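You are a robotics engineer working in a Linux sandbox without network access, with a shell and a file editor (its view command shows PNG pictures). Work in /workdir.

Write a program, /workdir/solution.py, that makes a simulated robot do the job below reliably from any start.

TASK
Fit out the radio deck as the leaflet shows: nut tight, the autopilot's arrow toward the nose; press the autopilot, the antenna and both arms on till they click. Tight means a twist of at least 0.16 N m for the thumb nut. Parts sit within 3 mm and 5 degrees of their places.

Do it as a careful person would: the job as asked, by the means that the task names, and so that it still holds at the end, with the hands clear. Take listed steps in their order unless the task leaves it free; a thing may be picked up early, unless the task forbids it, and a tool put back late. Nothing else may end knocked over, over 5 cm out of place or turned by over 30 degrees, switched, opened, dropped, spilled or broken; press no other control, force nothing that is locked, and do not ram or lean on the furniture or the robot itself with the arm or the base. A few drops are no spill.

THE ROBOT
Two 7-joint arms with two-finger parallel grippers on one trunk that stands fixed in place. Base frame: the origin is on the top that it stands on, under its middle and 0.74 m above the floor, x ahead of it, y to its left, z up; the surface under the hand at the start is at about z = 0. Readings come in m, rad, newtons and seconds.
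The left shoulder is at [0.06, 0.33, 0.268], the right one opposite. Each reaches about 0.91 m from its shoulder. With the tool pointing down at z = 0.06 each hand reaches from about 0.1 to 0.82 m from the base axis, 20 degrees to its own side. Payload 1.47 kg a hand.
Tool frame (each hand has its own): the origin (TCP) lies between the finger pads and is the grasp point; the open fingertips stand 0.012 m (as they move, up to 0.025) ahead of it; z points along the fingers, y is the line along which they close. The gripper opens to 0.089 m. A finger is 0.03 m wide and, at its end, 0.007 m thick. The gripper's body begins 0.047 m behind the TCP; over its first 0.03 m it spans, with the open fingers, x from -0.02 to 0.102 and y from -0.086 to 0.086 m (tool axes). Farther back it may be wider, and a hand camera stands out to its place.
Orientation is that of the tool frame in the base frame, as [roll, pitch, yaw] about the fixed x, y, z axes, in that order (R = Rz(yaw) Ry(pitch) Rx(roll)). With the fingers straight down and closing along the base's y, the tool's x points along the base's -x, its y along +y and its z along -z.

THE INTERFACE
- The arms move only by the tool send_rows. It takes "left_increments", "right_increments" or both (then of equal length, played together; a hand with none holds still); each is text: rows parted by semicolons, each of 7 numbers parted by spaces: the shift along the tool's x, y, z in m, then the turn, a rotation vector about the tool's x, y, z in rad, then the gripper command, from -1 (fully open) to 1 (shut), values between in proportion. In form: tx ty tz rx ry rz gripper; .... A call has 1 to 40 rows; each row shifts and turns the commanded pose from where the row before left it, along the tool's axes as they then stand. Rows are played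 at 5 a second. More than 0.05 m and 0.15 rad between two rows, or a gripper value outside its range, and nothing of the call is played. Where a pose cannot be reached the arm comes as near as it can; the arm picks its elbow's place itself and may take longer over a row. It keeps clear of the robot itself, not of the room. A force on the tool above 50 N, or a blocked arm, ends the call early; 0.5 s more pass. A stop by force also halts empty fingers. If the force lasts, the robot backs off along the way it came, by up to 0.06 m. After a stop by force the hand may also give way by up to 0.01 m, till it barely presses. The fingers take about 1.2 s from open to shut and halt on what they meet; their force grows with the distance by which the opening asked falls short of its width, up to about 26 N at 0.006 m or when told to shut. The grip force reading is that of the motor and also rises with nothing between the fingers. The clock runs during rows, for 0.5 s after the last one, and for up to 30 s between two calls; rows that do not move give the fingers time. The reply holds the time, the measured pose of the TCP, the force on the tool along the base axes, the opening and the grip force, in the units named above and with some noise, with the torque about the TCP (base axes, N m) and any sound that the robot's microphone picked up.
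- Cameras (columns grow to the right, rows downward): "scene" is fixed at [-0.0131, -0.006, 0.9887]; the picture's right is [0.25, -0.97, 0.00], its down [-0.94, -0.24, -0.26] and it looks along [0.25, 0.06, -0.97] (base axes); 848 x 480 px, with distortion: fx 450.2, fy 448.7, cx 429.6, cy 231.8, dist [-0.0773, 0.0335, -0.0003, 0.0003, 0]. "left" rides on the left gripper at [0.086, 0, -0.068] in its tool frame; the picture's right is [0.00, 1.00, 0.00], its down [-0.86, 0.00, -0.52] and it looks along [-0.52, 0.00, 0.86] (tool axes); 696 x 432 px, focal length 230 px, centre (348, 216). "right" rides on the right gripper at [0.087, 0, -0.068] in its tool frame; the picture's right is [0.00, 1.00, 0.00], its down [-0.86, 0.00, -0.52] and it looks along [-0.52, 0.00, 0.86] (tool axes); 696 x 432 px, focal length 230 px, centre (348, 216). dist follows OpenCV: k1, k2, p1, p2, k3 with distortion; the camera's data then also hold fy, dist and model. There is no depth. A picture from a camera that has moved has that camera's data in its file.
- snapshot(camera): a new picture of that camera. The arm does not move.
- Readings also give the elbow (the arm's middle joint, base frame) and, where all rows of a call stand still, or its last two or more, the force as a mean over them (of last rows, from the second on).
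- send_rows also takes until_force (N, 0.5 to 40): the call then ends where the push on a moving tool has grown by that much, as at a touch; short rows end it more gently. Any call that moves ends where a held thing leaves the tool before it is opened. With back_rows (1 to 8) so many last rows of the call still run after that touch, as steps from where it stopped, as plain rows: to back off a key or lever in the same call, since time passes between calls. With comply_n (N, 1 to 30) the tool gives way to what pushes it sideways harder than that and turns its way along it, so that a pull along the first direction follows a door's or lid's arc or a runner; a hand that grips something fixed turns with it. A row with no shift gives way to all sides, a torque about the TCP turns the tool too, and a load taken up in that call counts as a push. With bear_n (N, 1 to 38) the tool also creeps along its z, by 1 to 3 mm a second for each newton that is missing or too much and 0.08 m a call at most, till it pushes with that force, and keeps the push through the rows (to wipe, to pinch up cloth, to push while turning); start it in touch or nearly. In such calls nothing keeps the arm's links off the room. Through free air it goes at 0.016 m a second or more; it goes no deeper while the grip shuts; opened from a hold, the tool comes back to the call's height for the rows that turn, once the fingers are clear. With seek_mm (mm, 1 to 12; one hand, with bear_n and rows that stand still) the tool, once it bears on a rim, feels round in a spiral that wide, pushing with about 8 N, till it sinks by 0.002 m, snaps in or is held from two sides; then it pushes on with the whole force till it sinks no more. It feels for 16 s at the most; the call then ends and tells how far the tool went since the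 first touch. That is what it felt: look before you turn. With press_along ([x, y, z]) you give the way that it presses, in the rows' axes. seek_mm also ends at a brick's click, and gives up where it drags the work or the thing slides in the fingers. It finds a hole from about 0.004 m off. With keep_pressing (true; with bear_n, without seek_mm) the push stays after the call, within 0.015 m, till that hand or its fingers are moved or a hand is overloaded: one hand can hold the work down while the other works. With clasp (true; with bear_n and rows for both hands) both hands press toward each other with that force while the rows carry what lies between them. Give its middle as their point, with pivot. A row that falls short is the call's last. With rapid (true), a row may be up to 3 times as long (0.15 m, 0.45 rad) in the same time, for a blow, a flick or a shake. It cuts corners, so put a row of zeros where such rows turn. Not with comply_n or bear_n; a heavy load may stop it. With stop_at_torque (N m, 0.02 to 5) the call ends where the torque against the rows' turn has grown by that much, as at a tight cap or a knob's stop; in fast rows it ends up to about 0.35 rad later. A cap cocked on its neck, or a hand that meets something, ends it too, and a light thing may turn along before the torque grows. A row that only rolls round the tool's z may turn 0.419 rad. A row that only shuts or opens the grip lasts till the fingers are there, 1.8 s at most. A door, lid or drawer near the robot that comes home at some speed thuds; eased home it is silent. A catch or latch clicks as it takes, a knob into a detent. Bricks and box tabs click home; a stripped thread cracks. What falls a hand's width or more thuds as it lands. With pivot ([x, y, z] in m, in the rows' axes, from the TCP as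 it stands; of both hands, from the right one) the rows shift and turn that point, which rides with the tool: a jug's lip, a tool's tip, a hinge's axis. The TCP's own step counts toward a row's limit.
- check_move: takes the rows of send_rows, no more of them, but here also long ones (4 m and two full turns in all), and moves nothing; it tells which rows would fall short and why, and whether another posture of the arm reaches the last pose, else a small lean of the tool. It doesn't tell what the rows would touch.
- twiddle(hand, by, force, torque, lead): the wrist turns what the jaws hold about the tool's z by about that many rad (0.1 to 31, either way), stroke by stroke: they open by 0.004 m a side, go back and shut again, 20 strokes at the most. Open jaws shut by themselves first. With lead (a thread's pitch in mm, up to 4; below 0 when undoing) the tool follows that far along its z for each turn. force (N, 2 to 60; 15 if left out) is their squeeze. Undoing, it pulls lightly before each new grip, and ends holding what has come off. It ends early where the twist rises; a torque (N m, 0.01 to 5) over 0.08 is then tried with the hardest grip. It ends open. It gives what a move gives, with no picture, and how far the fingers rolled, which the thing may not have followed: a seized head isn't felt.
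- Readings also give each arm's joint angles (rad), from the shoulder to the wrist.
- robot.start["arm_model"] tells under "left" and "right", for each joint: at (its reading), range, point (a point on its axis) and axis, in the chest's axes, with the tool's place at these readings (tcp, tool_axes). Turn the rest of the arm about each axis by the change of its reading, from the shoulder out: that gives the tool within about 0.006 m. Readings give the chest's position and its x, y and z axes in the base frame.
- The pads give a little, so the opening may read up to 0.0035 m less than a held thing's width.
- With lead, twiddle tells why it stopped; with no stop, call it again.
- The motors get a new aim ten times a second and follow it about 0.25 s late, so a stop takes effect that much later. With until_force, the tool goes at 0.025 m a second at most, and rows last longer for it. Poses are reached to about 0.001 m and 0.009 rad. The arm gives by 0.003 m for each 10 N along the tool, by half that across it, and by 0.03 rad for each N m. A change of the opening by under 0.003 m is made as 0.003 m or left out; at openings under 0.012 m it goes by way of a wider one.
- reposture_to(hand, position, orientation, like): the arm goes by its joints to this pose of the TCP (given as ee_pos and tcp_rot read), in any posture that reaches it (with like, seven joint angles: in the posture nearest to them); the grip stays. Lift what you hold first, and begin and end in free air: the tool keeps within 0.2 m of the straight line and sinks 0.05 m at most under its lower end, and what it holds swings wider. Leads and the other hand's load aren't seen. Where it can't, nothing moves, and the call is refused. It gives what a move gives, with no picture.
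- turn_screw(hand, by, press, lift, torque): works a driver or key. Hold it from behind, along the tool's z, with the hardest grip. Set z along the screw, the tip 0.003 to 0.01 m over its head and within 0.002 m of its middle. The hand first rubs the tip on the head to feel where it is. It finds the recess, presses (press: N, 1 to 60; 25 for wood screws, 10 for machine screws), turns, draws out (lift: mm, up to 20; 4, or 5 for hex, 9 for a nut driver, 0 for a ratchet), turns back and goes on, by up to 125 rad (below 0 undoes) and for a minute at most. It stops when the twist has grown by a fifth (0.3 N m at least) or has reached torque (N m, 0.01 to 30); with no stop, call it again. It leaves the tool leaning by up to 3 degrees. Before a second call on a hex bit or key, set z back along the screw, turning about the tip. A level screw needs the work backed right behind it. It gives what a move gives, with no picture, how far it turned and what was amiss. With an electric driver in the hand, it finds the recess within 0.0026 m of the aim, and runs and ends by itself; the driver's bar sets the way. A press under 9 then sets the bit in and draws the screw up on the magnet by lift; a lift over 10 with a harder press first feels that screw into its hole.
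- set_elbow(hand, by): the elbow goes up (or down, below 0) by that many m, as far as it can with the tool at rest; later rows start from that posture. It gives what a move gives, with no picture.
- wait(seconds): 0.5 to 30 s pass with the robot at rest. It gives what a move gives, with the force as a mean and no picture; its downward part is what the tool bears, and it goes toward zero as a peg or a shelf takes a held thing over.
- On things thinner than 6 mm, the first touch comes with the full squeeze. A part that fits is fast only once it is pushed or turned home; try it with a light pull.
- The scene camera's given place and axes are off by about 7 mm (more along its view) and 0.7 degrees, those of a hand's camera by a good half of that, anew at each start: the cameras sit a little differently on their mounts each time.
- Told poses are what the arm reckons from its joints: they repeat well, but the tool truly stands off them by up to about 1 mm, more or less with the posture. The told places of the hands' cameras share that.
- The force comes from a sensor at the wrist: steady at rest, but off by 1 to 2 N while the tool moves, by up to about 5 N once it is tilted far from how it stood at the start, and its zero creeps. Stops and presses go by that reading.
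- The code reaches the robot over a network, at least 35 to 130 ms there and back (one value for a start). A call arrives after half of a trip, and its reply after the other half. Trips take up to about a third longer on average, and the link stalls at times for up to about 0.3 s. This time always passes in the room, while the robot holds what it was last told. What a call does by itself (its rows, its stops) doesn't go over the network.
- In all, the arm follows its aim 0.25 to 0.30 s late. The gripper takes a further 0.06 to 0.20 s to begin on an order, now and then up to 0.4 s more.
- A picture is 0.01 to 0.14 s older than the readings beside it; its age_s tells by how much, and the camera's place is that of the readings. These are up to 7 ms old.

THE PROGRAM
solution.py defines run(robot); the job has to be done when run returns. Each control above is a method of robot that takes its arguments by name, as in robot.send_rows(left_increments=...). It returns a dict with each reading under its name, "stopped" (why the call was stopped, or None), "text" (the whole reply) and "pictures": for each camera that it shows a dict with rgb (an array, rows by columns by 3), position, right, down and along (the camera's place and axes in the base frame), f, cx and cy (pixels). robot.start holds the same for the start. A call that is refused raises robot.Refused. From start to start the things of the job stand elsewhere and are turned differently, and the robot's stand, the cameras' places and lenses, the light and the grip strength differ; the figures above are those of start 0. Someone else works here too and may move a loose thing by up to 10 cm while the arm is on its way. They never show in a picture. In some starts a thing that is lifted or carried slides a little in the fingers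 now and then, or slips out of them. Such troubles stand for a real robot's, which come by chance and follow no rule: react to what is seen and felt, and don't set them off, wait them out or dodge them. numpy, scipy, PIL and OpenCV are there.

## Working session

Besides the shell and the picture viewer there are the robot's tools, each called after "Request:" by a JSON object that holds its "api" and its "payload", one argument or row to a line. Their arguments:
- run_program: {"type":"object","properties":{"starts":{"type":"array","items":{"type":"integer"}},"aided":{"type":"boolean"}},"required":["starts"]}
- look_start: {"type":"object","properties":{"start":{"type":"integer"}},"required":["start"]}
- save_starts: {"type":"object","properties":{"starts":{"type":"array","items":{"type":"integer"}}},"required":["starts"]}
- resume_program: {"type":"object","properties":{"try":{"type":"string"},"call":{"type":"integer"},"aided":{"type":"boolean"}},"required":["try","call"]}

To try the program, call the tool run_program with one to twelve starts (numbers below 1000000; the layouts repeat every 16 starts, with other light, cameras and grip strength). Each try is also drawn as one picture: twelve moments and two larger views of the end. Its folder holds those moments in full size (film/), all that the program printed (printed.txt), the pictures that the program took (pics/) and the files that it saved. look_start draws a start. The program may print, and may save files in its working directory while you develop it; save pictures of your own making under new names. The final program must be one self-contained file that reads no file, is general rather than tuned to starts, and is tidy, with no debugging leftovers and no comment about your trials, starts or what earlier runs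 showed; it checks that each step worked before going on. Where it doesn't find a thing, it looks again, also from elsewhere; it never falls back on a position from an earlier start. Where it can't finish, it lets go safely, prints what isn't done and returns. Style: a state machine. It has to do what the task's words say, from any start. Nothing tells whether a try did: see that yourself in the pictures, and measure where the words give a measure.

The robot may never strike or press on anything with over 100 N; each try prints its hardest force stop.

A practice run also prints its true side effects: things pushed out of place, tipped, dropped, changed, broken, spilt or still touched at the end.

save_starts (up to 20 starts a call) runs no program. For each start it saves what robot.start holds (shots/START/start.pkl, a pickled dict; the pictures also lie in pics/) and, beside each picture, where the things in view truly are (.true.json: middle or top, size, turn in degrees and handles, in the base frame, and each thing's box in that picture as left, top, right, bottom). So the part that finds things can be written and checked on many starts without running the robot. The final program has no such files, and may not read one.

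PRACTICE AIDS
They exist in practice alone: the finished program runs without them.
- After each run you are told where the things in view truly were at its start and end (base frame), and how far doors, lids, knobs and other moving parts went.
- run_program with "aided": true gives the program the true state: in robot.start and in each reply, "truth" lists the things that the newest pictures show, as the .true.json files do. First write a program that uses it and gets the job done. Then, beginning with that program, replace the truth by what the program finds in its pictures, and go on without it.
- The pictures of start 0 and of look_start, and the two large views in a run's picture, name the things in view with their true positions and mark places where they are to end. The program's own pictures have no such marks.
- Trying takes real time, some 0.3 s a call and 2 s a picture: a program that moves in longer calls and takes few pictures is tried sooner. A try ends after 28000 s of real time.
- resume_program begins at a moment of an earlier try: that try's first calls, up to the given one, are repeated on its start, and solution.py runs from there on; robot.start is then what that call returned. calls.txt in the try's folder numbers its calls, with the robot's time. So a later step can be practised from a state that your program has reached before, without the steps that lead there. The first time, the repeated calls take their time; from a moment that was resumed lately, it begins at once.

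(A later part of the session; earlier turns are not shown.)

```bash
cd /workdir && cat src/d_view.py src/e_edges.py src/f_arm.py
```

```text
# ---------------------------------------------------------------- pictures

def camera_pose(picture):
    return pose(picture['position'], turn(turn_vector(np.c_[picture['right'], picture['down'], picture['along']])))


class View:
    """A picture of a hand's camera, and what is known to stand in it."""

    def __init__(self, picture, arm):
        self.rgb = picture['rgb'].astype(np.float32)
        self.f, self.centre = picture['f'], np.array([picture['cx'], picture['cy']]) - 0.5
        self.told, self.arm, self.gripper = camera_pose(picture), arm, gripper_shape(arm.opening)
        self.tool = self.told @ inverse(arm.mount)
        grey = self.rgb.mean(2)
        self.size = np.array(grey.shape[::-1])
        self.grain = max(0.6, 1.5 * np.median(np.abs(grey - cv2.blur(grey, (3, 3)))))
        self.coarse_rays = self.rays(np.mgrid[0:self.size[1]:2, 0:self.size[0]:2][::-1].reshape(2, -1).T + 0.5)
        self.layers = {}
        self.expect([])
        self.likeness = self.compare_colours()

    @property
    def pose(self):
        return self.told @ self.arm.mount_error

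    def project(self, points):
        return points[..., :2] / np.maximum(points[..., 2:], 1e-3) * self.f + self.centre

    def rays(self, pixels):
        return np.c_[(pixels - self.centre) / self.f, np.ones(len(pixels))]

    def inside(self, pixels, margin):
        return ((pixels > margin) & (pixels < self.size - 1 - margin)).all(-1)

    def sample(self, pixels):
        return cv2.remap(self.rgb, pixels.astype(np.float32), None, cv2.INTER_CUBIC, borderMode=cv2.BORDER_REPLICATE)

    def compare_colours(self):
        """For each colour and pixel, 1 where no other colour fits better, falling to 0."""
        smooth = cv2.GaussianBlur(self.rgb, (0, 0), 0.7) + 8
        tones = np.log(smooth) @ TONE_OF_LOGS
        ground = apply(self.pose, self.coarse_rays * np.minimum(self.depth, 9)[:, None])
        bench = (self.backdrop == TABLE) & (np.abs(ground[:, 0] - 0.28) < 0.2) & (np.abs(ground[:, 1] - 0.2) < 0.5)
        samples = tones[::2, ::2].reshape(-1, 3)[bench]
        table = np.median(samples, 0) if self.arm.table_tone is None else self.arm.table_tone
        for _ in range(3):
            alike = samples[(np.abs(samples - table) < (0.6, 0.04, 0.02)).all(1)]
            table = np.median(alike, 0) if len(alike) > 1000 else table
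        if self.arm.table_tone is None:
            self.arm.table_tone = table
        noise = np.array([0, 0.5, 0.4], np.float32) * np.float32(self.grain) / smooth.mean(2, keepdims=True)
        odds = []
        for mean, spread in TONES[TABLE:].astype(np.float32):
            variance = spread ** 2 + noise ** 2
            distance = ((tones - (table + mean)) ** 2 / variance) @ np.ones(3, np.float32)
            odds.append(-3.5 * np.log1p(distance / 4) - 0.5 * np.log(variance[..., 0] * variance[..., 1] * variance[..., 2]))
        odds = np.array(odds)
        likeness = np.clip(1.15 + (odds - np.maximum(odds.max(0), 2)) / 3.5, 0, 1)
        return np.concatenate([np.ones_like(likeness[:2]), likeness]).astype(np.float16)

    def expect(self, things):
        """Lets the picture's backdrop be the table, the gripper and these things."""
        sink = -self.coarse_rays @ self.pose[2, :3]
        self.depth = np.where(sink > 1e-3, self.pose[2, 3] / np.maximum(sink, 1e-3), np.inf)
        self.backdrop = np.where(sink > 1e-3, TABLE, NOTHING)
        self.scene = []
        self.add(self.gripper, self.tool)
        for thing in things:
            self.add(thing.shape, thing.pose)

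    def add(self, shape, place):
        t = inverse(self.pose) @ place
        key = shape, t.tobytes()
        if key not in self.layers:
            depth, colour, _ = shape.cast(inverse(t)[:3, 3], self.coarse_rays @ t[:3, :3])
            hit = np.flatnonzero(np.isfinite(depth))
            self.layers[key] = hit, depth[hit], colour[hit]
        hit, depth, colour = self.layers[key]
        nearer = depth < self.depth[hit]
        if nearer.any():
            self.depth[hit[nearer]], self.backdrop[hit[nearer]] = depth[nearer], colour[nearer]
            self.scene.append((shape, t))

    def behind(self, points):
        """For points in the camera's frame: their pixels, the backdrop's colour there and whether they are in sight."""
        pixels = self.project(points)
        column, row = np.moveaxis(np.clip(pixels + 0.5, 0, self.size - 1).astype(int), -1, 0)
        cell = row // 2 * (self.size[0] // 2) + column // 2
        in_sight = self.inside(pixels, 1) & (points[..., 2] > 0.02) & (points[..., 2] * 0.98 - 0.002 < self.depth[cell])
        return row, column, self.backdrop[cell], in_sight

    def evidence(self, points, colours):
        """How much better these colours explain the picture at the points than the backdrop does, and what is in sight."""
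        row, column, backdrop, in_sight = self.behind(points)
        rival = np.maximum(self.likeness[backdrop, row, column].astype(np.float32), 0.35)
        return (self.likeness[colours, row, column] - rival) * in_sight, in_sight

    def rate(self, skin, places):
        """The evidence, in pixels, for a thing with this skin at each of the places."""
        points, normals, colours = skin
        t = (inverse(self.pose) @ places).astype(np.float32)
        axes = t[:, :3, :3].transpose(0, 2, 1)
        seen = points.astype(np.float32) @ axes + t[:, None, :3, 3]
        area = -np.einsum('nmk,nmk->nm', normals.astype(np.float32) @ axes, seen) / np.maximum(seen[..., 2], 0.02) ** 3
        return (self.evidence(seen, colours)[0] * np.maximum(area, 0)).sum(1) * self.f ** 2

    def weigh(self, shape, place):
        """The same, pixel by pixel, for one place; also how many pixels are in sight and how many there could be."""
        t = inverse(self.pose) @ place
        corners = self.project(apply(t, shape.corners))
        low, high = np.maximum(corners.min(0), -100), np.minimum(corners.max(0), self.size + 100)
        if (high <= low).any() or apply(t, shape.middle)[2] < 0.03:
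            return np.zeros(3)
        stride = int(np.sqrt((high - low).prod() / 4000)) + 1
        rays = self.rays(np.mgrid[int(low[0]):high[0] + 1:stride, int(low[1]):high[1] + 1:stride].reshape(2, -1).T)
        depth, colour, _ = cast_scene([(shape, t)], rays)
        hit = np.isfinite(depth)
        gain, in_sight = self.evidence(rays[hit] * depth[hit, None], colour[hit])
        return np.array([gain.sum(), in_sight.sum(), hit.sum()]) * stride ** 2
# ---------------------------------------------------------------- fitting shapes to the edges in pictures

def cast_scene(scene, rays):
    """Casts rays from the origin at a list of (shape, pose in the camera's frame)."""
    depth, colour, normal = np.full(len(rays), np.inf), np.full(len(rays), NOTHING), np.zeros((len(rays), 3))
    for shape, t in scene:
        d, c, n = shape.cast(-t[:3, :3].T @ t[:3, 3], rays @ t[:3, :3])
        nearer = d < depth
        depth[nearer], colour[nearer], normal[nearer] = d[nearer], c[nearer], n[nearer] @ t[:3, :3].T
    return depth, colour, normal


class Outline:
    """Points on the edges of a shape that a picture should show, and where the picture has those edges."""

    def __init__(self, view, shape, t, others=(), spacing=3.0):
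        self.view = view
        a, b, na, nb = shape.edges.transpose(1, 0, 2)
        eye = -t[:3, :3].T @ t[:3, 3]
        front_a, front_b = ((eye - a) * na).sum(1) > 0, ((eye - a) * nb).sum(1) > 0
        ca, cb = apply(t, a), apply(t, b)
        use = (front_a != front_b) | (front_a & ((na * nb).sum(1) < 0.5))
        use = np.flatnonzero(use & (ca[:, 2] > 0.01) & (cb[:, 2] > 0.01))
        lengths = np.minimum(np.linalg.norm(view.project(ca[use]) - view.project(cb[use]), axis=1), 900)
        ends = np.cumsum(lengths)
        at = np.arange(spacing / 2, ends[-1] if len(ends) else 0, spacing)
        k = np.searchsorted(ends, at)
        self.edge, self.share = use[k], ((ends[k] - at) / lengths[k])[:, None]
        self.points = self.on(shape)
        seen = apply(t, self.points)
        self.pixels = view.project(seen)
        tangent = view.project(seen + 1e-3 * (cb - ca)[self.edge]) - self.pixels
        self.normals = tangent[:, ::-1] * (1, -1) / np.linalg.norm(tangent, axis=1)[:, None]
        self.keep(view.inside(self.pixels, 4))
        probes = self.pixels + np.array([-2.4, -0.3, 0.3, 2.4])[:, None, None] * self.normals
        depth, colour, normal = cast_scene([(shape, t), *others], view.rays(probes.reshape(-1, 2)))
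        depth, colour, normal = np.minimum(depth, 9).reshape(4, -1), colour.reshape(4, -1), normal.reshape(4, -1, 3)
        own = apply(t, self.points)[:, 2]
        unhidden = np.maximum(depth[1], depth[2]) > own - 0.002
        unhidden &= np.minimum(depth[1], depth[2]) > own - 0.004
        step = np.abs(depth[1] - depth[2]) > 0.004
        crease = (normal[1] * normal[2]).sum(1) < 0.6
        alone = (colour[0] == colour[1]) & (colour[2] == colour[3]) & (colour != UNKNOWN).all(0)
        self.contrast = PALETTE[colour[2]] - PALETTE[colour[1]]
        self.sides = colour[1:3].T
        self.keep(unhidden & alone & ((colour[1] != colour[2]) | step | crease))

    def on(self, shape):
        a, b = shape.edges[self.edge, 0], shape.edges[self.edge, 1]
        return a * self.share + b * (1 - self.share)

    def keep(self, mask):
        for name, value in list(vars(self).items()):
            if name != 'view':
                setattr(self, name, value[mask])

    def search(self, t, reach):
        """Looks across each edge, within reach (pixels) of where the pose t puts it, for the picture's edge."""
        pixels = self.view.project(apply(t, self.points))
        if not len(pixels):
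            self.found, self.weights = pixels, np.zeros(0)
            return
        steps = np.arange(-reach - 1.5, reach + 1.6, 0.5)
        tangents = self.normals[:, ::-1] * (1, -1)
        line = pixels[:, None] + steps[:, None] * self.normals[:, None]
        profile = sum(self.view.sample(line + k * tangents[:, None]) for k in (-1, 0, 1)) / 3
        slope = (profile[:, 4:] + profile[:, 3:-1] - profile[:, 1:-3] - profile[:, :-4]) / 3
        steps = steps[2:-2]
        strength = np.linalg.norm(slope, axis=2)
        size = np.linalg.norm(self.contrast, axis=1)
        agreement = (slope * self.contrast[:, None]).sum(2) / (strength * size[:, None] + 1e-6)
        known = (size > 45) & (self.sides != NOTHING).all(1)
        liking = np.where(known[:, None], np.clip(0.45 + agreement, 0.08, 1), np.clip(0.85 + 0.3 * agreement, 0, 1))
        peak = (strength[:, 1:-1] >= strength[:, :-2]) & (strength[:, 1:-1] > strength[:, 2:])
        merit = np.sqrt(strength) * liking * np.exp(-0.5 * (steps / (0.7 * reach + 0.5)) ** 2)
        best = (merit[:, 1:-1] * peak).argmax(1)
        rows = np.arange(len(best))
        low, top, high = (strength[rows, best + k] for k in range(3))
        offset = steps[best + 1] + 0.25 * np.clip((high - low) / np.maximum(2 * top - low - high, 1e-6), -1, 1)
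        self.found = pixels + offset[:, None] * self.normals
        clarity = np.maximum(top - 1.5 * self.view.grain, 0)
        self.weights = peak[rows, best] * liking[rows, best + 1] * clarity / (clarity + 4 * self.view.grain)

    def misses(self, t, points=None):
        seen = self.view.project(apply(t, self.points if points is None else points))
        return ((seen - self.found) * self.normals).sum(1)

    def support(self, t):
        """How many points on the edges between different colours the picture bears out, and how many there are."""
        plain = self.sides[:, 0] != self.sides[:, 1]
        good = (np.abs(self.misses(t)) < 1.0) & (self.weights > 0.15)
        return good[plain].sum(), plain.sum()


def fit(targets, spread, reaches, spacing=3.0):
    """Finds the parameters with which shapes lie on the edges of pictures.

    Each target is (view, shape, placing, others): placing(parameters) is the shape's pose in the camera's frame and
    others(parameters) what else stands there. The parameters are expected to be zero, give or take the spread.
    Returns them, their covariance and each target's support (good points, all points).
    """
    spread = np.asarray(spread, float)
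    x = np.zeros(len(spread))
    nudges = np.eye(len(x)) * 1e-5
    for k, reach in enumerate(reaches):
        if k < 2 or k == len(reaches) - 2:
            outlines = [Outline(view, shape, placing(x), others(x), spacing) for view, shape, placing, others in targets]
        slopes = []
        for outline, (_, _, placing, _) in zip(outlines, targets):
            outline.search(placing(x), reach)
            base = outline.misses(placing(x))
            slopes.append(np.column_stack([base] + [(outline.misses(placing(x + n)) - base) / 1e-5 for n in nudges]))
        slopes, sure = np.vstack(slopes), np.concatenate([o.weights for o in outlines])
        base, jacobian = slopes[:, 0], slopes[:, 1:]
        step = np.zeros(len(x))
        for width in np.geomspace(reach, max(0.25 * reach, 0.45), 6):
            weights = sure / (1 + ((base + jacobian @ step) / width) ** 2) ** 2
            normal = jacobian.T @ (weights[:, None] * jacobian) + np.diag(spread ** -2)
            step = -np.linalg.solve(normal, jacobian.T @ (weights * base) + x / spread ** 2)
        x = x + step
    return x, np.linalg.inv(normal), np.array([o.support(t[2](x)) for o, t in zip(outlines, targets)])
# ---------------------------------------------------------------- the arms

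FULL_OPENING, MOST_ROWS = 0.089, 40


class Trouble(Exception):
    """A step did not go as planned."""


class Refusal(Trouble):
    """The robot did not take an order."""


def tool_pose(place, heading, lean=0.0):
    """Fingers down, the camera on the side of the heading, and the fingers leaning toward that side."""
    return pose(place, turn(Z * heading) @ turn(-Y * lean) @ np.diag([1, -1, -1]))


def between(a, b, step=0.04, angle=0.13):
    """Poses along the straight way from a to b, without a."""
    swing = turn_vector(a[:3, :3].T @ b[:3, :3])
    shift = b[:3, 3] - a[:3, 3]
    count = int(max(1, np.ceil(np.linalg.norm(shift) / step), np.ceil(np.linalg.norm(swing) / angle)))
    return [pose(a[:3, 3] + shift * s, a[:3, :3] @ turn(swing * s)) for s in np.arange(1, count + 1) / count]


class Arm:
    """One arm with its gripper and camera: its kinematics, its readings and its controls."""

    def __init__(self, robot, name):
        model, chest = robot.start['arm_model'][name], np.array(robot.start['chest position'])
        self.robot, self.name = robot, name
        self.clicked = self.adrift = False
        self.zero = np.array(model['at'])
        self.low, self.high = np.array(model['range']).T
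        self.pivots = np.array(model['point']) + chest
        self.axes = np.array([unit(axis) for axis in model['axis']])
        self.zero_tool = pose(np.array(model['tcp']) + chest, turn(turn_vector(np.array(model['tool_axes']).T)))
        self.shoulder = self.pivots[0]
        self.read(robot.start)
        self.aim, self.asked = self.tool, FULL_OPENING
        self.mount = inverse(self.tool) @ camera_pose(robot.start['pictures'][name])
        self.mount_error = np.eye(4)
        self.calibrated, self.table_tone = False, None
        self.load, self.in_hand, self.grasped = None, None, 0.0

    def forward(self, joints):
        """The tool's poses and the joints' places and axes for rows of joint angles."""
        axes, shift = np.tile(np.eye(3), (len(joints), 1, 1)), np.zeros((len(joints), 3))
        places, directions = [], []
        for pivot, axis, angles in zip(self.pivots, self.axes, (joints - self.zero).T[:, :, None, None]):
            places.append(axes @ pivot + shift)
            directions.append(axes @ axis)
            axes = axes @ (np.eye(3) + np.sin(angles) * skew(axis) + (1 - np.cos(angles)) * skew(axis) @ skew(axis))
            shift = places[-1] - axes @ pivot
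        motion = np.tile(np.eye(4), (len(joints), 1, 1))
        motion[:, :3, :3], motion[:, :3, 3] = axes, shift
        return motion @ self.zero_tool, np.stack(places, 1), np.stack(directions, 1)

    def solve(self, tools):
        """Joint angles for tool poses with the elbow up, and whether they keep clear of the joints' ends."""
        tools = np.reshape(tools, (-1, 4, 4))
        wrist = tools[:, :3, 3] - 0.27 * tools[:, :3, 2] - self.shoulder
        joints = np.tile([0, 0, 0, 2.0, 0, 1.1, 0], (len(tools), 1))
        joints[:, 0] = np.arctan2(wrist[:, 1], wrist[:, 0]) * self.axes[0, 2]
        free = [0, 1, 3, 4, 5]
        for _ in range(16):
            now, places, axes = self.forward(joints)
            slopes = np.concatenate([np.cross(axes, now[:, None, :3, 3] - places),
                                     0.3 * np.cross(axes, now[:, None, :3, 2])], 2)[:, free]
            miss = np.c_[(tools - now)[:, :3, 3], 0.3 * (tools - now)[:, :3, 2]]
            step = np.linalg.solve(slopes @ slopes.transpose(0, 2, 1) + 2e-5 * np.eye(5), slopes @ miss[:, :, None])[:, :, 0]
            joints[:, free] += step / np.maximum(1, np.abs(step).max(1, keepdims=True) / 0.4)
        sine = (np.cross(now[:, :3, 0], tools[:, :3, 0]) * axes[:, 6]).sum(1)
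        joints[:, 6] = np.arctan2(sine, (now[:, :3, 0] * tools[:, :3, 0]).sum(1))
        low = np.maximum(self.low + 0.1, [-2.2, -9, -9, 0.65, -1.9, 0.12, -2.85])
        high = np.minimum(self.high - 0.03, [2.2, 9, 9, 9, 1.9, 9, 2.85])
        return joints, (np.abs(miss).max(1) < 5e-4) & (joints > low).all(1) & (joints < high).all(1)

    def links(self, joints):
        """Points along the arm's links, from the shoulder to the gripper's flange, for rows of joint angles."""
        tools, places, _ = self.forward(joints)
        knots = np.concatenate([places[:, [1, 3, 5, 6]], (tools[:, :3, 3] - 0.14 * tools[:, :3, 2])[:, None]], 1)
        spots = np.r_[np.arange(0, 2, 0.2), 2, 3, 3.5, 3.999]
        index, share = spots.astype(int), (spots % 1)[:, None]
        return knots[:, index] * (1 - share) + knots[:, index + 1] * share

    def read(self, reply):
        def reading(key):
            return np.array(reply[f'{self.name}_{key}'])
        self.tool = pose(reading('ee_pos'), Rotation.from_euler('xyz', reading('tcp_rot')).as_matrix())
        self.joints, self.opening = reading('joint angles'), float(reading('opening'))
        self.stopped = reply.get('stopped') or ''
        for sound in re.findall('snap|click|pop', str(reply.get('heard'))):
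            self.clicked = sound != 'pop'

    def call(self, control, **arguments):
        try:
            self.read(control(**arguments))
        except self.robot.Refused as refusal:
            self.stopped = ''
            raise Refusal(f'the robot refused: {refusal}') from refusal

    def rows(self, poses):
        steps = [inverse(a) @ b for a, b in zip([self.aim, *poses], poses)]
        command = np.clip(1 - 2 * self.asked / FULL_OPENING, -1, 1)
        return ';'.join(' '.join(f'{v:.6f}' for v in (*s[:3, 3], *turn_vector(s[:3, :3]), command)) for s in steps)

    def play(self, poses, **options):
        """Moves through the poses; tells whether the tool got to the last."""
        poses = [step for a, b in zip([self.aim, *poses], poses) for step in between(a, b)]
        if len(poses) > MOST_ROWS:
            return self.play(poses[:MOST_ROWS], **options) and self.play(poses[MOST_ROWS:], **options)
        self.call(self.robot.send_rows, **{f'{self.name}_increments': self.rows(poses)}, **options)
        miss = inverse(poses[-1]) @ self.tool
        arrived = not self.stopped and np.linalg.norm(miss[:3, 3]) < 0.006 and np.linalg.norm(turn_vector(miss[:3, :3])) < 0.05
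        touch = re.search(r"row (\d+).*on the row's line", self.stopped)
        if touch:
            start, end = [self.aim, *poses][int(touch[1]) - 1:][:2]
            way = unit((end - start)[:3, 3] + 1e-9)
            self.aim = shifted(end, way * (way @ (self.tool - end)[:3, 3]))
        else:
            self.aim = poses[-1] if arrived and not self.adrift else self.tool
        self.check_load()
        return arrived

    def has_lost_load(self):
        return self.load is not None and self.opening < self.grasped - 0.004

    def check_load(self):
        if self.has_lost_load():
            raise Trouble(f'the {self.load.kind.name} slipped out of the fingers')

    def line(self, target, step=0.04, **options):
        if self.adrift:
            self.reposture(self.aim, self.joints)
        return self.play(between(self.aim, target, step), **options)

    def grip(self, opening):
        self.asked = opening
        self.play([self.aim])

    def bear_down(self, force, rows, **options):
        """Pushes straight down; that leaves the commanded pose adrift from the tool's."""
        self.adrift = True
        self.play([self.aim] * rows, bear_n=force, press_along=(-self.aim[2, :3]).tolist(), **options)

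    def screw_on(self, angle, torque, pitch):
        """Turns what lies between the jaws along its thread and leaves them open; tells whether it got tight."""
        self.load = None
        self.call(self.robot.twiddle, hand=self.name, by=angle, force=15, torque=torque, lead=pitch)
        self.aim, self.asked, self.adrift = self.tool, self.opening, True
        return 'rose to the torque' in self.stopped

    def reposture(self, target, joints):
        """Goes by the joints to the target, in the posture nearest to these angles."""
        with warnings.catch_warnings():
            warnings.simplefilter('ignore')
            angles = Rotation.from_matrix(target[:3, :3]).as_euler('xyz')
        try:
            self.call(self.robot.reposture_to, hand=self.name, position=target[:3, 3].tolist(), orientation=angles.tolist(),
                      like=joints.tolist())
        except Refusal:
            return False
        self.aim, self.adrift = self.tool if self.stopped else target, False
        self.check_load()
        return not self.stopped

    def look(self):
        return View(self.robot.snapshot(camera=self.name)['pictures'][self.name], self)
```

```bash
cd /workdir && cat src/g_find.py src/h_room.py
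```

```text
# ---------------------------------------------------------------- finding things

# How far a pose may be off, in shifts and turns
LYING = (0.006, 0.006, 0.0004, 0.003, 0.003, 0.15)
HELD = (0.0005, 0.001, 0.001, 0.004, 0.004, 0.01)
SLID = (0.002, 0.001, 0.002, 0.02, 0.08, 0.05)
FIXED = (0.002, 0.002, 0.001, 0.002, 0.002, 0.005)
FREE = (0.003, 0.003, 0.003, 0.1, 0.1, 0.1)


class Sighting:
    """A pose of a thing, fitted to pictures, and how well they bear it out."""

    def __init__(self, kind, place, views, spread=LYING, reaches=(4, 2.5, 2), axes=None):
        about = pose(apply(place, kind.shape.middle), axes)

        def moved(x):
            return about @ twist(x) @ inverse(about) @ place

        def target(view):
            from_base = inverse(view.pose)
            return view, kind.shape, lambda x: from_base @ moved(x), lambda x: view.scene

        x, self.covariance, support = fit([target(view) for view in views], spread, reaches, 2 + 20 * kind.shape.radius)
        self.pose = moved(x)
        good, edges = support.sum(0)
        gain, self.pixels, whole = sum(view.weigh(kind.shape, self.pose) for view in views)
        self.support, self.agreement = good / max(edges, 12), gain / max(self.pixels, 30)
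        self.share = self.pixels / max(whole, 1)
        self.score = gain * self.support ** 1.5
        self.merit = self.support + min(self.agreement, 0.45) / 2
        self.sound = self.support > 0.6 and self.agreement > 0.15 and self.merit > 0.82


def grid(*lines):
    return np.stack(np.meshgrid(*lines, indexing='ij'), -1).reshape(-1, len(lines))


def flat_poses(rows):
    """Poses on the table for rows of x, y and yaw."""
    t = np.tile(np.eye(4), (len(rows), 1, 1))
    t[:, :2, 3] = rows[:, :2]
    t[:, 0, 0] = t[:, 1, 1] = np.cos(rows[:, 2])
    t[:, 1, 0] = np.sin(rows[:, 2])
    t[:, 0, 1] = -t[:, 1, 0]
    return t


def climb(kind, rest, row, steps, views):
    """Improves the x, y and yaw of a resting thing by the colours alone; returns the evidence and the pose."""
    for shrink in (0.5, 0.5, 0.25):
        rows = row + grid(*[(-1, 0, 1)] * 3) * steps * shrink
        scores = sum(view.rate(kind.skin, flat_poses(rows) @ rest) for view in views)
        row = rows[scores.argmax()]
    return scores.max(), flat_poses(row[None])[0] @ rest


def best_views(views, spot, radius, count=3):
    """The pictures that show most of the surroundings of a spot."""
    ring = np.array(spot) + grid((-0.5, 0, 0.5), (-0.5, 0, 0.5), [0]) * radius
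    worth = []
    for view in views:
        seen = apply(inverse(view.pose), ring)
        worth.append(view.behind(seen)[3].mean() ** 2 / (seen[4] ** 2).sum())
    return [views[k] for k in np.argsort(worth)[::-1][:count] if worth[k] > 0.15 * max(worth)]


def seeds(kind, views, zone, count):
    """Spots within the zone (lowest and highest x and y) where the pictures have much of the kind's unexplained colour."""
    xs, ys = (np.arange(low, high, 0.002) for low, high in np.transpose(zone))
    height = np.clip(apply(kind.stances[0], kind.anchor)[2], 0.01, 0.022)
    points, total, weight = grid(xs, ys, [height]), 0, 1e-6
    for view in views:
        seen = apply(inverse(view.pose), points)
        gain, in_sight = view.evidence(seen, kind.colour)
        nearness = in_sight / (seen ** 2).sum(1)
        total, weight = total + np.maximum(gain, 0) * nearness, weight + nearness
    blur = np.clip(kind.shape.radius / 3, 0.004, 0.012) / 0.002
    amount = ndimage.gaussian_filter((total / weight).reshape(len(xs), len(ys)), blur)
    peaks = np.flatnonzero((amount == ndimage.maximum_filter(amount, int(4 * blur))) & (amount > 0.04))
    return points[peaks[np.argsort(-amount.ravel()[peaks])[:count]]]


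def leaders(entries, count, share):
    """The best entries by their first item, as far as they reach that share of the best."""
    ranked = sorted(entries, key=lambda entry: -entry[0])
    return [entry for entry in ranked[:count] if entry[0] > max(share * ranked[0][0], 0)]


def search_at(kind, spot, views, levels=(0,)):
    """The best sighting of a thing of this kind that lies still near the spot, on any side and on any of the levels."""
    views = best_views(views, spot, kind.shape.radius)
    if not views:
        return None
    step = min(kind.shape.radius / 4, 0.012)
    steps, finalists = np.array([step, step, rad(15)]), []
    for level in levels:
        for rest in kind.stances:
            rest = shifted(rest, Z * level - apply(rest, kind.anchor) * (1, 1, 0))
            arc = 360 // len(kind.symmetries) if abs(rest[2, 2]) > 0.99 else 360
            rows = grid(*[np.arange(-2, 3)] * 2, np.arange(arc // 15)) * steps + (*spot[:2], 0)
            scores = sum(view.rate(kind.skin, flat_poses(rows) @ rest) for view in views)
            sectors = np.round((rows[:, 2] - rows[scores.argmax(), 2]) / rad(60)) % 6
            for sector in np.unique(sectors):
                best = np.where(sectors == sector, scores, -np.inf).argmax()
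                finalists.append((scores[best], rest, rows[best]))
    places = [climb(kind, rest, row, steps, views)[1] for _, rest, row in leaders(finalists, 12, 0.6)]
    finalists = [(sum(view.weigh(kind.shape, place)[0] for view in views), place) for place in places]
    sightings = [Sighting(kind, place, views) for _, place in leaders(finalists, 7, 0.7)]
    return max(sightings, key=lambda sighting: sighting.score, default=None)


def search(kind, views, zone, count=5, levels=(0,)):
    """The best sound sighting of a thing of this kind within the zone."""
    sightings = []
    for spot in seeds(kind, views, zone, count):
        sightings.append(search_at(kind, spot, views, levels))
        if sightings[-1] and sightings[-1].merit > 1.05:
            break
    for s in sightings: s and note(kind.name, 'at', s.pose[:3, 3], f'up {s.pose[2, 2]:.2f} score {s.score:.0f} agree {s.agreement:.2f} support {s.support:.2f} px {s.pixels:.0f} share {s.share:.2f}')  #dev
    return max((s for s in sightings if s and s.sound), key=lambda s: s.merit, default=None)


def find_standing(kind, views, xs, ys, yaws):
    """The best pose of a large upright thing among these places and turns, with the evidence for it."""
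    rows = grid(xs, ys, yaws)
    scores = sum(np.concatenate([view.rate(kind.skin, flat_poses(piece)) for piece in np.array_split(rows, 20)])
                 for view in views)
    steps = np.array([line[1] - line[0] for line in (xs, ys, yaws)])
    return climb(kind, np.eye(4), rows[scores.argmax()], steps, views)


def calibrate(arm, views, deck, others, doubt):
    """Finds how the hand's camera sits on its mount, from pictures of the deck; returns the deck's pose as it sees it."""
    def target(view):
        def from_base(x):
            return inverse(view.told @ twist(x[:6]))

        def scene(x):
            return [(view.gripper, from_base(x) @ view.tool)] + [(t.shape, from_base(x) @ t.pose) for t in others]

        return view, deck.shape, lambda x: from_base(x) @ deck.pose @ flat_pose(*x[6:]), scene

    x, _, support = fit([target(view) for view in views], [0.004] * 3 + [0.01] * 3 + doubt, (12, 8, 5, 3, 2, 2))
    note('calibrated', arm.name, x * 1000, support.T)  #dev
    if support[:, 0].sum() < max(0.7 * support[:, 1].sum(), 200):
        raise Trouble(f'the {arm.name} camera does not see the deck well')
    arm.mount_error, arm.calibrated = twist(x[:6]), True
    return deck.pose @ flat_pose(*x[6:])
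def note(*a): pass  #dev
def mm(v): return np.round(np.asarray(v) * 1000, 1)  #dev
def diff(a, b, c=(0, 0, 0)): return f'{mm(apply(b, c) - apply(a, c))} {np.degrees(turn_vector(b[:3, :3] @ a[:3, :3].T)).round(1)}'  #dev
def tell(s): return f'sup {s.support:.2f} agr {s.agreement:.2f} px {s.pixels:.0f} share {s.share:.2f} sd {mm(np.sqrt(np.diag(s.covariance))[:3])}'  #dev
# ---------------------------------------------------------------- the room

SIDE_WALL = -0.76  # to the right of the deck
CELL, LEVELS = 0.005, np.arange(0, 0.051, 0.01)


def hand_boxes(narrow, wide):
    """Boxes in the tool's frame round the gripper at all openings between two; y counts to both sides."""
    near, far, tip = narrow * 500, wide * 500, fingertip(narrow) * 1000
    return np.array([[(-16.7, near - 0.3, -44), (16.7, far + 8, tip)], [(-9.5, near, -44), (9.5, far + 14.5, tip - 7.2)],
                     [(-19, near, -80), (19, far + 45, tip - 37)], [(-30, -1, -140), (30, 64, -44)],
                     [(0, -1, -110), (108, 34, -44)], [(0, -1, -110), (120, 30, -68)]]) / 1000


def headroom(boxes, tools, points, table=True, run_up=0.1):
    """How far each tool pose, come along its z from the run-up, can go on before a box meets a point or the table."""
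    room = np.full(len(tools), 1.0)
    for first in range(0, len(tools) if len(points) else 0, 200):
        piece = tools[first:first + 200]
        local = piece[:, :3, :3].transpose(0, 2, 1).astype(np.float32) @ (points.T - piece[:, :3, 3:]).astype(np.float32)
        x, y, z = local[:, 0], np.abs(local[:, 1]), local[:, 2]
        for low, high in boxes.astype(np.float32):
            under = (x > low[0]) & (x < high[0]) & (y > low[1]) & (y < high[1]) & (z > low[2] - run_up)
            room[first:first + 200] = np.minimum(room[first:first + 200], np.where(under, z, 1).min(1) - high[2])
    if table:
        corners = np.array([(x, s * high[1], high[2]) for low, high in boxes for x in (low[0], high[0]) for s in (-1, 1)])
        heights = (tools[:, 2, :3] @ corners.T).min(1) + tools[:, 2, 3] - 0.001
        room = np.minimum(room, heights / np.maximum(-tools[:, 2, 2], 0.1))
    return room


def thinned(points, spacing):
    return points[np.unique(np.round(points / spacing).astype(int) @ (1, 2000, 4000000), return_index=True)[1]]


class Room:
    """The things on the table, where it has been seen bare, and how the arms get about among them."""

    def __init__(self, arms):
        self.stand = Thing(Kind('stand', stand_shape([arm.shoulder for arm in arms]), UNKNOWN), np.eye(4))
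        self.deck, self.boards = Thing(DECK), []
        self.loose = [Thing(kind) for kind in LOOSE]
        self.cells = grid(np.arange(0, 0.7, CELL), np.arange(-0.45, 0.95, CELL), LEVELS).reshape(140, -1, len(LEVELS), 3)
        self.seen, self.free = np.zeros((2, *self.cells.shape[:3]), bool)
        self.bench = np.zeros(self.cells.shape[:2], bool)
        self.clutter, self.failures = np.zeros((0, 3)), []

    def things(self, *without):
        return [t for t in (self.stand, self.deck, *self.boards, *self.loose) if t.pose is not None and t not in without]

    def covered(self, *without):
        """For each cell of the table, its distance from the nearest known thing."""
        empty = np.ones(self.cells.shape[:2], bool)
        for thing in self.things(*without):
            index = np.round((apply(thing.pose, thing.shape.cloud) - self.cells[0, 0, 0])[:, :2] / CELL).astype(int)
            empty[tuple(np.clip(index, 0, np.array(empty.shape) - 1).T)] = False
        return ndimage.distance_transform_edt(empty) * CELL

    def chart(self, views):
        """Notes where these pictures show the bare table; what none of them sees through is clutter."""
        for view in views:
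            row, column, backdrop, in_sight = view.behind(apply(inverse(view.pose), self.cells))
            in_sight &= backdrop == TABLE
            bench, brown = (in_sight & (view.likeness[colour, row, column] > 0.7) for colour in (TABLE, BROWN))
            self.seen |= in_sight
            self.free |= bench | brown
            self.bench |= bench[..., 0]
        solid = np.logical_and.accumulate(~self.free, 2) & (self.seen[..., 0] & (self.covered() > 0.02))[..., None]
        solid = ndimage.binary_opening(solid, np.ones((2, 2, 1)))
        self.clutter = self.cells[solid & ~ndimage.binary_erosion(solid)]

    def obstacles(self, spot, radius, *without):
        """Points on all that stands round the spot: dense near it, sparse farther off."""
        points = np.vstack([self.clutter] + [apply(t.pose, t.shape.cloud) for t in self.things(*without)])
        distance = np.linalg.norm(points - spot, axis=1)
        return np.vstack([points[distance < radius], thinned(points[(distance >= radius) & (distance < radius + 0.19)], 0.014)])

    def posture_is_clear(self, arm, joints):
        """Whether the arm's links keep off the table, the wall, the leaflets and the stand."""
        links = arm.links(joints)
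        clear = links[..., 2].min(1) > 0.09
        if self.deck.pose is not None:
            clear &= links[..., 1].min(1) > self.deck.pose[1, 3] + SIDE_WALL + 0.07
        for thing, points in [(self.stand, links[:, 8:])] + [(board, links) for board in self.boards]:
            gaps = thing.shape.gap(apply(inverse(thing.pose), points).reshape(-1, 3))
            clear &= gaps.reshape(len(links), -1).min(1) > (0.05 if thing is self.stand else 0.075)
        return clear

    def strain(self, arm, tools):
        """What speaks against each tool pose for the arm: endless where it is out of reach."""
        if not len(tools):
            return np.zeros(0)
        joints, good = arm.solve(tools)
        cost = 0.25 * (joints[:, 6] / 2.85) ** 4 + 0.3 * (joints[:, 4] / 1.9) ** 2 + np.maximum(1.1 - joints[:, 3], 0)
        return np.where(good & self.posture_is_clear(arm, joints), cost, np.inf)

    def way_is_clear(self, arm, stops):
        """Whether the arm and its load get by the joints from one posture to the next without coming near anything."""
        boxes = hand_boxes(0.011, arm.opening)
        if arm.load:
            corners = apply(arm.in_hand, arm.load.shape.corners)
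            corners[:, 1] = np.abs(corners[:, 1])
            boxes = np.vstack([boxes, [(corners.min(0), corners.max(0))]])
        boxes[:, 0, 1] = 0
        boxes += np.array([-1, 1])[:, None] * 0.006
        for start, end in zip(stops, stops[1:]):
            joints = np.linspace(start, end, int(np.abs(end - start).max() / 0.04) + 2)[1:]
            tools = arm.forward(joints)[0]
            points = np.vstack([self.clutter] + [apply(t.pose, t.shape.cloud) for t in self.things(self.stand)])
            points = thinned(points[points[:, 2] > tools[:, 2, 3].min() - 0.13], 0.006)
            if (headroom(boxes, tools, points, run_up=0) < 0).any() or not self.posture_is_clear(arm, joints).all():
                return False
        return True

    def routes(self, arm, target):
        """Lists of stops on the way to the target, the lowest and shortest first."""
        yield [target]
        start = arm.tool
        (start_joints, end_joints), _ = arm.solve([start, target])
        halfway = arm.forward((start_joints + end_joints)[None] / 2)[0][0]
        middle, top = (start[:3, 3] + target[:3, 3]) / 2, max(start[2, 3], target[2, 3])
        for rise in (0.015, 0.04, 0.09, 0.16, 0.26):
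            up = [shifted(end, Z * (top + rise - end[2, 3])) for end in (start, target)]
            for x in (middle[0], 0.33):
                via = pose((x, middle[1], top + rise), halfway[:3, :3])
                yield [via, target]
                yield [up[0], via, up[1], target]

    def try_travel(self, arm, target):
        """Takes the tool to the target through free air, if there is a way."""
        refusals = 0
        for route in self.routes(arm, target):
            joints, good = arm.solve(route)
            if refusals < 4 and good.all() and self.way_is_clear(arm, [arm.joints, *joints]):
                if all(map(arm.reposture, route, joints)):
                    return True
                if arm.stopped:
                    raise Trouble(f'the {arm.name} arm was stopped on its way')
                refusals += 1
        return False

    def travel(self, arm, target):
        if not self.try_travel(arm, target):
            raise Trouble(f'the {arm.name} arm finds no free way')

    def free_spots(self, thing):
        """Places on the bare bench with room for the thing and the fingers, and how much room is to spare."""
        clearance = np.minimum(self.covered(thing), ndimage.distance_transform_edt(ndimage.binary_closing(
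            self.bench | (self.covered() < 0.01), iterations=2)) * CELL)[::4, ::4] - thing.shape.radius
        roomy = clearance > 0.012
        return self.cells[::4, ::4, 0][roomy], clearance[roomy]
```

```bash
cd /workdir && cat src/i_plan.py src/j_eyes.py
```

```text
# ---------------------------------------------------------------- choosing grips and places

DEPTHS = np.arange(-0.024, 0.0165, 0.001)
SHIFTS = np.array([0, 3, -3, 6, -6, 11, -11, 19, -19, 30, -30]) / 1000
WIDE_JAWS, SNUG_JAWS = ((0.006, 0), (0.0025, 0.8)), ((0.003, 0), (0.0018, 0.3))  # room beside each finger, its cost
REGRIP, STEEPEST, CARRY_HEIGHT = 6.0, rad(62), 0.085


def along(tools, distance):
    return tools @ pose(Z * distance)


def backed_off(tools, height=CARRY_HEIGHT):
    """Tool poses drawn back along their z till the fingertips are above all that lies on the table."""
    tools = np.array(tools)
    lack = np.maximum(height + 0.03 - tools[..., 2, 3], 0.03)
    tools[..., :3, 3] += tools[..., :3, 2] * (lack / np.minimum(tools[..., 2, 2], -0.1))[..., None]
    return tools


@functools.cache
class Grips:
    """The lines along which the jaws can come onto a kind of thing, and the cost of a hold at each depth on them."""

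    def __init__(self, kind):
        tools, widths, costs = [], [], []
        for number, (axis, middle, size) in enumerate(kind.pinches):
            across, u, v = np.roll(np.eye(3), -axis, 0)
            flat = middle + grid(*[[0] if k == axis else np.linspace(-0.5, 0.5, 17) for k in range(3)]) * size
            width, tip = size[axis], fingertip(size[axis])
            lines = []
            for angle, side in grid(rad(np.arange(0, 360, 15)), (1, -1)):
                z = np.cos(angle) * u + np.sin(angle) * v
                x = np.cross(side * across, z)
                lines += [pose(middle + x * shift - z * tip, np.c_[x, side * across, z])
                          for shift in SHIFTS if abs(shift) < np.abs(x) @ size / 2 + 0.006]
            lines = np.array(lines)
            local = (flat - lines[:, None, :3, 3]) @ lines[:, :3, :3]
            bite = (tip + DEPTHS[:, None] - local[:, None, :, 2]) * (np.abs(local[:, None, :, 0]) < 0.0145)
            touching = (bite > 0.0005) & (bite < 0.032)
            count = np.maximum(touching.sum(2), 0.1)
            lever = touching @ (flat - middle) / count[..., None]
            off_centre = (touching @ local[:, :, :1])[..., 0] / count
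            cost = (np.log(count.max() / count) + ((lever / (0.011, 0.011, 0.04)) ** 2).sum(2) + (off_centre / 0.012) ** 2
                    + 8 * DEPTHS + 0.8 * number)
            limit = headroom(hand_boxes(width + 0.003, width + 0.003), lines, kind.shape.cloud, table=False)
            costs.append(np.where((bite.max(2) > 0.0035) & (DEPTHS <= limit[:, None]), cost, np.inf))
            tools.append(lines)
            widths.append(np.full(len(lines), width))
        self.tools, self.widths, self.costs = (np.concatenate(column) for column in (tools, widths, costs))


class Access:
    """What it costs to have the jaws on a thing in one pose, for each line and depth; without an arm, on a bare table."""

    def __init__(self, room, thing, place, jaws, arm=None, steepest=STEEPEST):
        grips = Grips(thing.kind)
        places = place @ thing.kind.symmetries
        tools = places[:, None] @ grips.tools
        tilt = np.arccos(np.clip(-tools[..., 2, 2], -1, 1))
        cost = np.where(tilt < steepest, (tilt / rad(38)) ** 2 + 0.6 * tilt + 6 * np.abs(tools[..., 2, 1]), np.inf)
        cost[np.abs(tools[..., 2, 1]) > 0.3] = np.inf
        points = np.zeros((0, 3))
        if arm:
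            points = room.obstacles(apply(place, thing.shape.middle), thing.shape.radius + 0.04, thing)
            for poses in (tools, backed_off(tools)):
                cost[np.isfinite(cost)] += room.strain(arm, poses[np.isfinite(cost)])
            for failed_arm, failed in room.failures:
                alike = np.abs((tools - failed)[..., :3, :] * (1, 1, 1, 10)).max((2, 3)) < 0.3
                cost += 3 * alike * (failed_arm is arm)
        self.options, tables = [], []
        for spare, price in jaws:
            limit = np.full(cost.shape, -1.0)
            for width in np.unique(grips.widths):
                chosen = np.isfinite(cost) & (grips.widths == width)
                limit[chosen] = headroom(hand_boxes(width, width + 2 * spare), tools[chosen], points) - 0.0006
            self.options += [(copy, spare) for copy in places]
            tables.append(np.where(DEPTHS <= limit[..., None], cost[..., None] + price, np.inf))
        self.tables = np.concatenate(tables)
        self.costs = self.tables.min(0)

    def best(self, line, depth):
        """The thing's pose, among those that look the same, and the room beside each finger."""
        return self.options[self.tables[:, line, depth].argmin()]


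class Move:
    """One carry: the grip in the thing's frame, the way out from where it lies, and where it goes."""

    def __init__(self, arm, grip, width, source, spare):
        self.arm, self.grip, self.width, self.source, self.spare = arm, grip, width, source, spare
        self.way_out, self.target, self.release, self.final = np.zeros(3), None, 0.0, False

    @property
    def tool(self):
        return self.source @ self.grip


class Planner:
    """Plans the next carry of a thing toward its seat, by way of the table if it has to be turned over or fetched."""

    def __init__(self, room, arms, thing, step):
        self.room, self.arms, self.thing, self.grips = room, arms, thing, Grips(thing.kind)
        self.seat = Access(room, thing, room.deck.pose @ step.seat, SNUG_JAWS, arms[0], step.steepest)
        if step.fastening == 'screw':
            self.seat.costs[np.abs(self.grips.tools[:, :2, 3]).max(1) > 0.001] = np.inf
        self.rests = [Access(room, thing, rest, WIDE_JAWS[:1]) for rest in thing.kind.rests]
        self.left_to_do = np.full(len(self.rests), np.inf)
        for _ in range(4):
            self.by_table = np.array([rest.costs + REGRIP + cost for rest, cost in zip(self.rests, self.left_to_do)])
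            onward = np.minimum(self.by_table.min(0), self.seat.costs)
            self.left_to_do = np.array([(rest.costs + self.grips.costs + onward).min() for rest in self.rests])

    def totals(self, arm, place):
        """The arm's access to the thing at that place, and the cost of the whole way to the seat for each hold."""
        access = Access(self.room, self.thing, place, WIDE_JAWS, arm)
        onward = np.minimum(self.by_table.min(0), self.seat.costs) if arm is self.arms[0] else self.by_table.min(0) + 1
        return access, access.costs + self.grips.costs + onward

    def next_move(self):
        candidates = []
        for arm in self.arms:
            if not candidates or min(entry[0] for entry in candidates) > REGRIP:
                access, totals = self.totals(arm, self.thing.pose)
                candidates += [(totals[line].min(), arm, access, line, totals[line].argmin())
                               for line in np.argsort(totals.min(1))[:30] if np.isfinite(totals[line].min())]
        for cost, arm, access, line, depth in sorted(candidates, key=lambda entry: entry[0]):
            move = Move(arm, along(self.grips.tools[line], DEPTHS[depth]), self.grips.widths[line], *access.best(line, depth))
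            move.final = arm is self.arms[0] and self.seat.costs[line, depth] <= self.by_table[:, line, depth].min()
            move.cost = cost  #dev
            if move.final:
                move.target, move.release = self.seat.best(line, depth)
            else:
                number = self.by_table[:, line, depth].argmin()
                rest, move.release = self.rests[number].best(line, depth)
            if self.find_way_out(move) and (move.final or self.find_stopover(move, rest, self.left_to_do[number])):
                return move
        raise Trouble(f'no hand can take the {self.thing.kind.name} where it lies')

    def find_way_out(self, move):
        """Lets the thing rise straight if it can, else after the shortest step aside."""
        shape, boxes = self.thing.shape, hand_boxes(move.width, move.width)
        points = self.room.obstacles(self.thing.middle, shape.radius + 0.06, self.thing)
        local = apply(inverse(move.source), points)
        others = local[(np.linalg.norm(local - shape.middle, axis=1) < shape.radius + 0.06) & (shape.gap(local) > 0.001)]
        steps = grid((0.008, 0.016, 0.026, 0.038, 0.052), rad(np.arange(0, 360, 22.5)))
        for length, heading in [(0, 0), *steps]:
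            aside = np.array([length * np.cos(heading), length * np.sin(heading), 0.002 * bool(length)])
            path = [aside * share for share in np.linspace(0, 1, int(length / 0.004) + 1)]
            path += [aside + Z * height for height in np.arange(0.005, 0.05, 0.005)]
            margins = [0.0005] * (len(path) - 9) + [0.003 if length else 0.0005] * 9
            if any(len(others) and shape.gap(others - shift @ move.source[:3, :3]).min() < margin
                   for shift, margin in zip(path[::-1], margins[::-1])):
                continue
            tools = np.array([shifted(move.tool, shift) for shift in [*path, aside + Z * CARRY_HEIGHT]])
            if (headroom(boxes, tools, points) > -0.001).all() and np.isfinite(self.room.strain(move.arm, tools)).all():
                move.way_out = aside
                return True
        return False

    def fits_seat(self, move):
        """Whether the fingers, as they now hold the thing, keep clear of all else when it is in its seat."""
        tool = move.target @ inverse(move.arm.in_hand)
        points = self.room.obstacles(move.target[:3, 3], self.thing.shape.radius + 0.04, self.thing)
        boxes = hand_boxes(move.width, move.width + 2 * SNUG_JAWS[-1][0])
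        return headroom(boxes, tool[None], points)[0] > -0.001 and np.isfinite(self.room.strain(move.arm, tool[None])[0])

    def put_aside(self, move):
        """Turns a carry into one that ends on the table, with the thing as it now lies in the hand."""
        move.grip, move.final, move.release = inverse(move.arm.in_hand), False, WIDE_JAWS[0][0]
        choices = []
        for rest, cost in zip(self.thing.kind.rests, self.left_to_do):
            places = rest @ self.thing.kind.symmetries
            tools = places @ move.grip
            lack = np.maximum(-headroom(hand_boxes(move.width, move.width), tools, []), 0)
            choices += [(cost + 6 * (1 + tool[2, 2]) + 3000 * short, place, cost)
                        for tool, short, place in zip(tools, lack, places) if tool[2, 2] < -0.4]
        ranked = sorted(choices, key=lambda entry: entry[0])
        return any(self.find_stopover(move, place, cost) for _, place, cost in ranked[:4])

    def find_stopover(self, move, rest, left_to_do):
        """Chooses a free place on the table from which the thing is well taken up again."""
        room, thing, main = self.room, self.thing, self.arms[0]
        rest = shifted(rest, -apply(rest, thing.shape.middle) * (1, 1, 0))
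        spots, clearance = room.free_spots(thing)
        reach = np.linalg.norm((spots - main.shoulder)[:, :2], axis=1)
        costs = (30 * np.maximum(0.05 - clearance, 0) + 12 * np.maximum(np.abs(reach - 0.38) - 0.1, 0)
                 + np.linalg.norm(spots - move.source[:3, 3], axis=1))
        costs += room.strain(move.arm, np.array([tool_pose(spot + Z * 0.03, np.arctan2(*(spot - move.arm.shoulder)[1::-1]))
                                                 for spot in spots])).clip(0, 3)
        choices = []
        for _ in range(min(8, len(spots))):
            best = costs.argmin()
            places = flat_poses(grid(*spots[best, :2, None], rad(np.arange(0, 360, 20)))) @ rest
            tools, points = places @ move.grip, room.obstacles(spots[best], thing.shape.radius + 0.04, thing)
            strain = sum(room.strain(move.arm, t) for t in (tools, backed_off(tools), shifted(tools, Z * CARRY_HEIGHT)))
            strain[headroom(hand_boxes(move.width, move.width + 2 * move.release + 0.006), tools, points) < -0.001] = np.inf
            choices += [(costs[best] + cost / 3, place) for cost, place in zip(strain, places) if np.isfinite(cost)]
            costs[np.linalg.norm(spots - spots[best], axis=1) < 0.05] = np.inf
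        tried = []
        for cost, place in sorted(choices, key=lambda entry: entry[0]):
            if len(tried) < 10 and all(np.abs((place - other)[:3] * (1, 1, 1, 8)).max() > 0.7 for _, other in tried):
                onward = self.totals(main, place)[1].min()
                tried.append((cost + onward, place))
                if onward < left_to_do + 1.2:
                    break
        cost, move.target = min(tried, key=lambda entry: entry[0], default=(np.inf, None))
        return np.isfinite(cost)
# ---------------------------------------------------------------- looking about

class Scout:
    """Takes pictures with the hands' cameras and keeps the room's things up to date."""

    def __init__(self, room):
        self.room = room

    def look(self, arm, *without):
        view = arm.look()
        view.expect(self.room.things(*without))
        return view

    def looks(self, arm, poses):
        """Pictures from those of the poses that the arm gets to."""
        views = []
        for place in poses:
            if self.room.try_travel(arm, place):
                views.append(self.look(arm))
        if not views:
            raise Trouble(f'the {arm.name} hand gets to no place to look from')
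        return views

    def circuit(self, arm, spot, height=0.16):
        """Poses over the spot, or as near to it as the arm can be, with the hand turned three ways."""
        offset = (spot - arm.shoulder)[:2]
        home = arm.shoulder[:2] + 0.3 * unit(unit(offset) + (0.5, 0))
        points = self.room.obstacles(spot, 0.1, self.room.stand)
        poses = []
        for heading in rad([-100, 0, 100]):
            places = np.linspace(spot[:2], home, 15)
            tools = np.array([tool_pose((*p, height), np.arctan2(*(p - arm.shoulder[:2])[::-1]) + heading) for p in places])
            good = (self.room.strain(arm, tools) < 0.6) & (headroom(hand_boxes(0, FULL_OPENING + 0.03), tools, points) > 0.04)
            poses += list(tools[good][:1])
        return poses

    def overview(self):
        deck = self.room.deck.pose
        return ([tool_pose(apply(deck, (0.03, y, 0.23)), 0) for y in (-0.14, 0.09, 0.32)]
                + [tool_pose(apply(deck, (0.08, y, 0.26)), 0, rad(31)) for y in (0.28, -0.06)])

    def bench(self):
        x, y = self.room.deck.pose[:2, 3]
        return np.array([(0.03, y - 0.33), (x + 0.25, y + 0.46)])

    def show(self, views, *without):
        for view in views:
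            view.expect(self.room.things(*without))

    def find_deck(self, views):
        evidence, place = find_standing(DECK, views, np.arange(0.2, 0.5, 0.015), np.arange(-0.2, 0.6, 0.015),
                                        rad(np.arange(-24, 25, 6)))
        if evidence > 2000:
            self.room.deck.pose = place
        return evidence > 2000

    def find_boards(self, views):
        room = self.room
        room.boards = []
        x, y = room.deck.pose[:2, 3]
        for _ in range(3):
            self.show(views)
            evidence, place = find_standing(BOARD, views, x + np.arange(0.11, 0.27, 0.015), y + np.arange(-0.7, 0.9, 0.03),
                                            rad([-3, 0, 3]))
            place = Sighting(BOARD, place, views, (0.01, 0.02, 0.0004, 0.003, 0.003, 0.05), (12, 8, 5, 3)).pose
            note('board', round(evidence), place[:2, 3])  #dev
            if evidence > 1500:
                room.boards.append(Thing(BOARD, place))

    def find(self, thing, views, zone, **options):
        self.show(views)
        sighting = search(thing.kind, views, zone, **options)
        if sighting:
            thing.pose, thing.near = sighting.pose, None
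        return sighting

    def review(self, views, things):
        """Lets the pictures correct the things' poses; those that are gone are lost. Tells whether all is as it was."""
        same = True
        for thing in things:
            self.show(views, thing)
            sighting = Sighting(thing.kind, thing.pose, views)
            shift = apart(thing.pose, sighting.pose)[0] - 2 * np.sqrt(sighting.covariance[:2, :2].trace())
            if sighting.pixels > 100 and sighting.agreement < 0.05 and sighting.support < 0.55:
                note('gone', thing.kind.name, thing.middle, tell(sighting))  #dev
                thing.lose(thing.middle)
                same = False
            elif sighting.sound and sighting.share > 0.6 and shift > 0.002:
                note('moved', thing.kind.name, diff(thing.pose, sighting.pose), tell(sighting))  #dev
                thing.pose, same = sighting.pose, False
        return same

    def in_hand(self, arm, view):
        """Sights the held thing, which may have slid or turned between the fingers; tells whether it is made out."""
        kind, tool = arm.load.kind, view.tool
        expected, middle = tool @ arm.in_hand, kind.shape.middle

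        def sight(place, spread):
            return Sighting(kind, place, [view], spread, axes=tool[:3, :3])

        sightings = [sight(expected, SLID)]
        if sightings[0].support < 0.75:
            about = pose(apply(expected, middle), tool[:3, :3])
            rows = grid(np.arange(-10, 11, 2) / 1000, [0], np.arange(-8, 13, 2) / 1000, [0], rad(np.arange(-30, 31, 6)), [0])
            places = about @ np.array([twist(row) for row in rows]) @ inverse(about) @ expected
            scores = view.rate(kind.skin, places)
            for _ in range(6):
                best = scores.argmax()
                sightings.append(sight(places[best], SLID))
                scores[np.abs((rows - rows[best]) / (0.003, 1, 0.003, 1, 0.15, 1)).max(1) < 1] = -np.inf
        best = max(sightings, key=lambda s: s.support - 8 * apart(s.pose, expected, middle)[0] - 0.8 * apart(s.pose, expected)[1])
        for s in sightings: s.support > best.support - 0.15 and note('  loose', '*' * (s is best), diff(arm.in_hand, inverse(tool) @ s.pose, middle), tell(s))  #dev
        if apart(best.pose, expected)[1] < rad(2.5):
            best = sight(shifted(expected, apply(best.pose - expected, middle)), HELD)
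            note('in hand', diff(arm.in_hand, inverse(tool) @ best.pose, middle), tell(best))  #dev
        if best.support > 0.5:
            arm.in_hand = inverse(tool) @ best.pose
        return best.support > 0.5

    def fitted(self, thing, seat, views):
        """Whether the pictures show the thing in its seat; where they show it out of it, its pose is set right."""
        self.show(views, thing)
        sighting = Sighting(thing.kind, seat, views, FREE)
        shift, angle = apart(seat, sighting.pose, thing.shape.middle)
        note('fitted', thing.kind.name, diff(seat, sighting.pose, thing.shape.middle), tell(sighting))  #dev
        thing.fixed = sighting.support > 0.6 and shift < 0.0027 and angle < rad(4.5)
        thing.pose = seat if thing.fixed else sighting.pose
        if sighting.support <= 0.6:
            thing.lose(thing.middle)
        return thing.fixed
```

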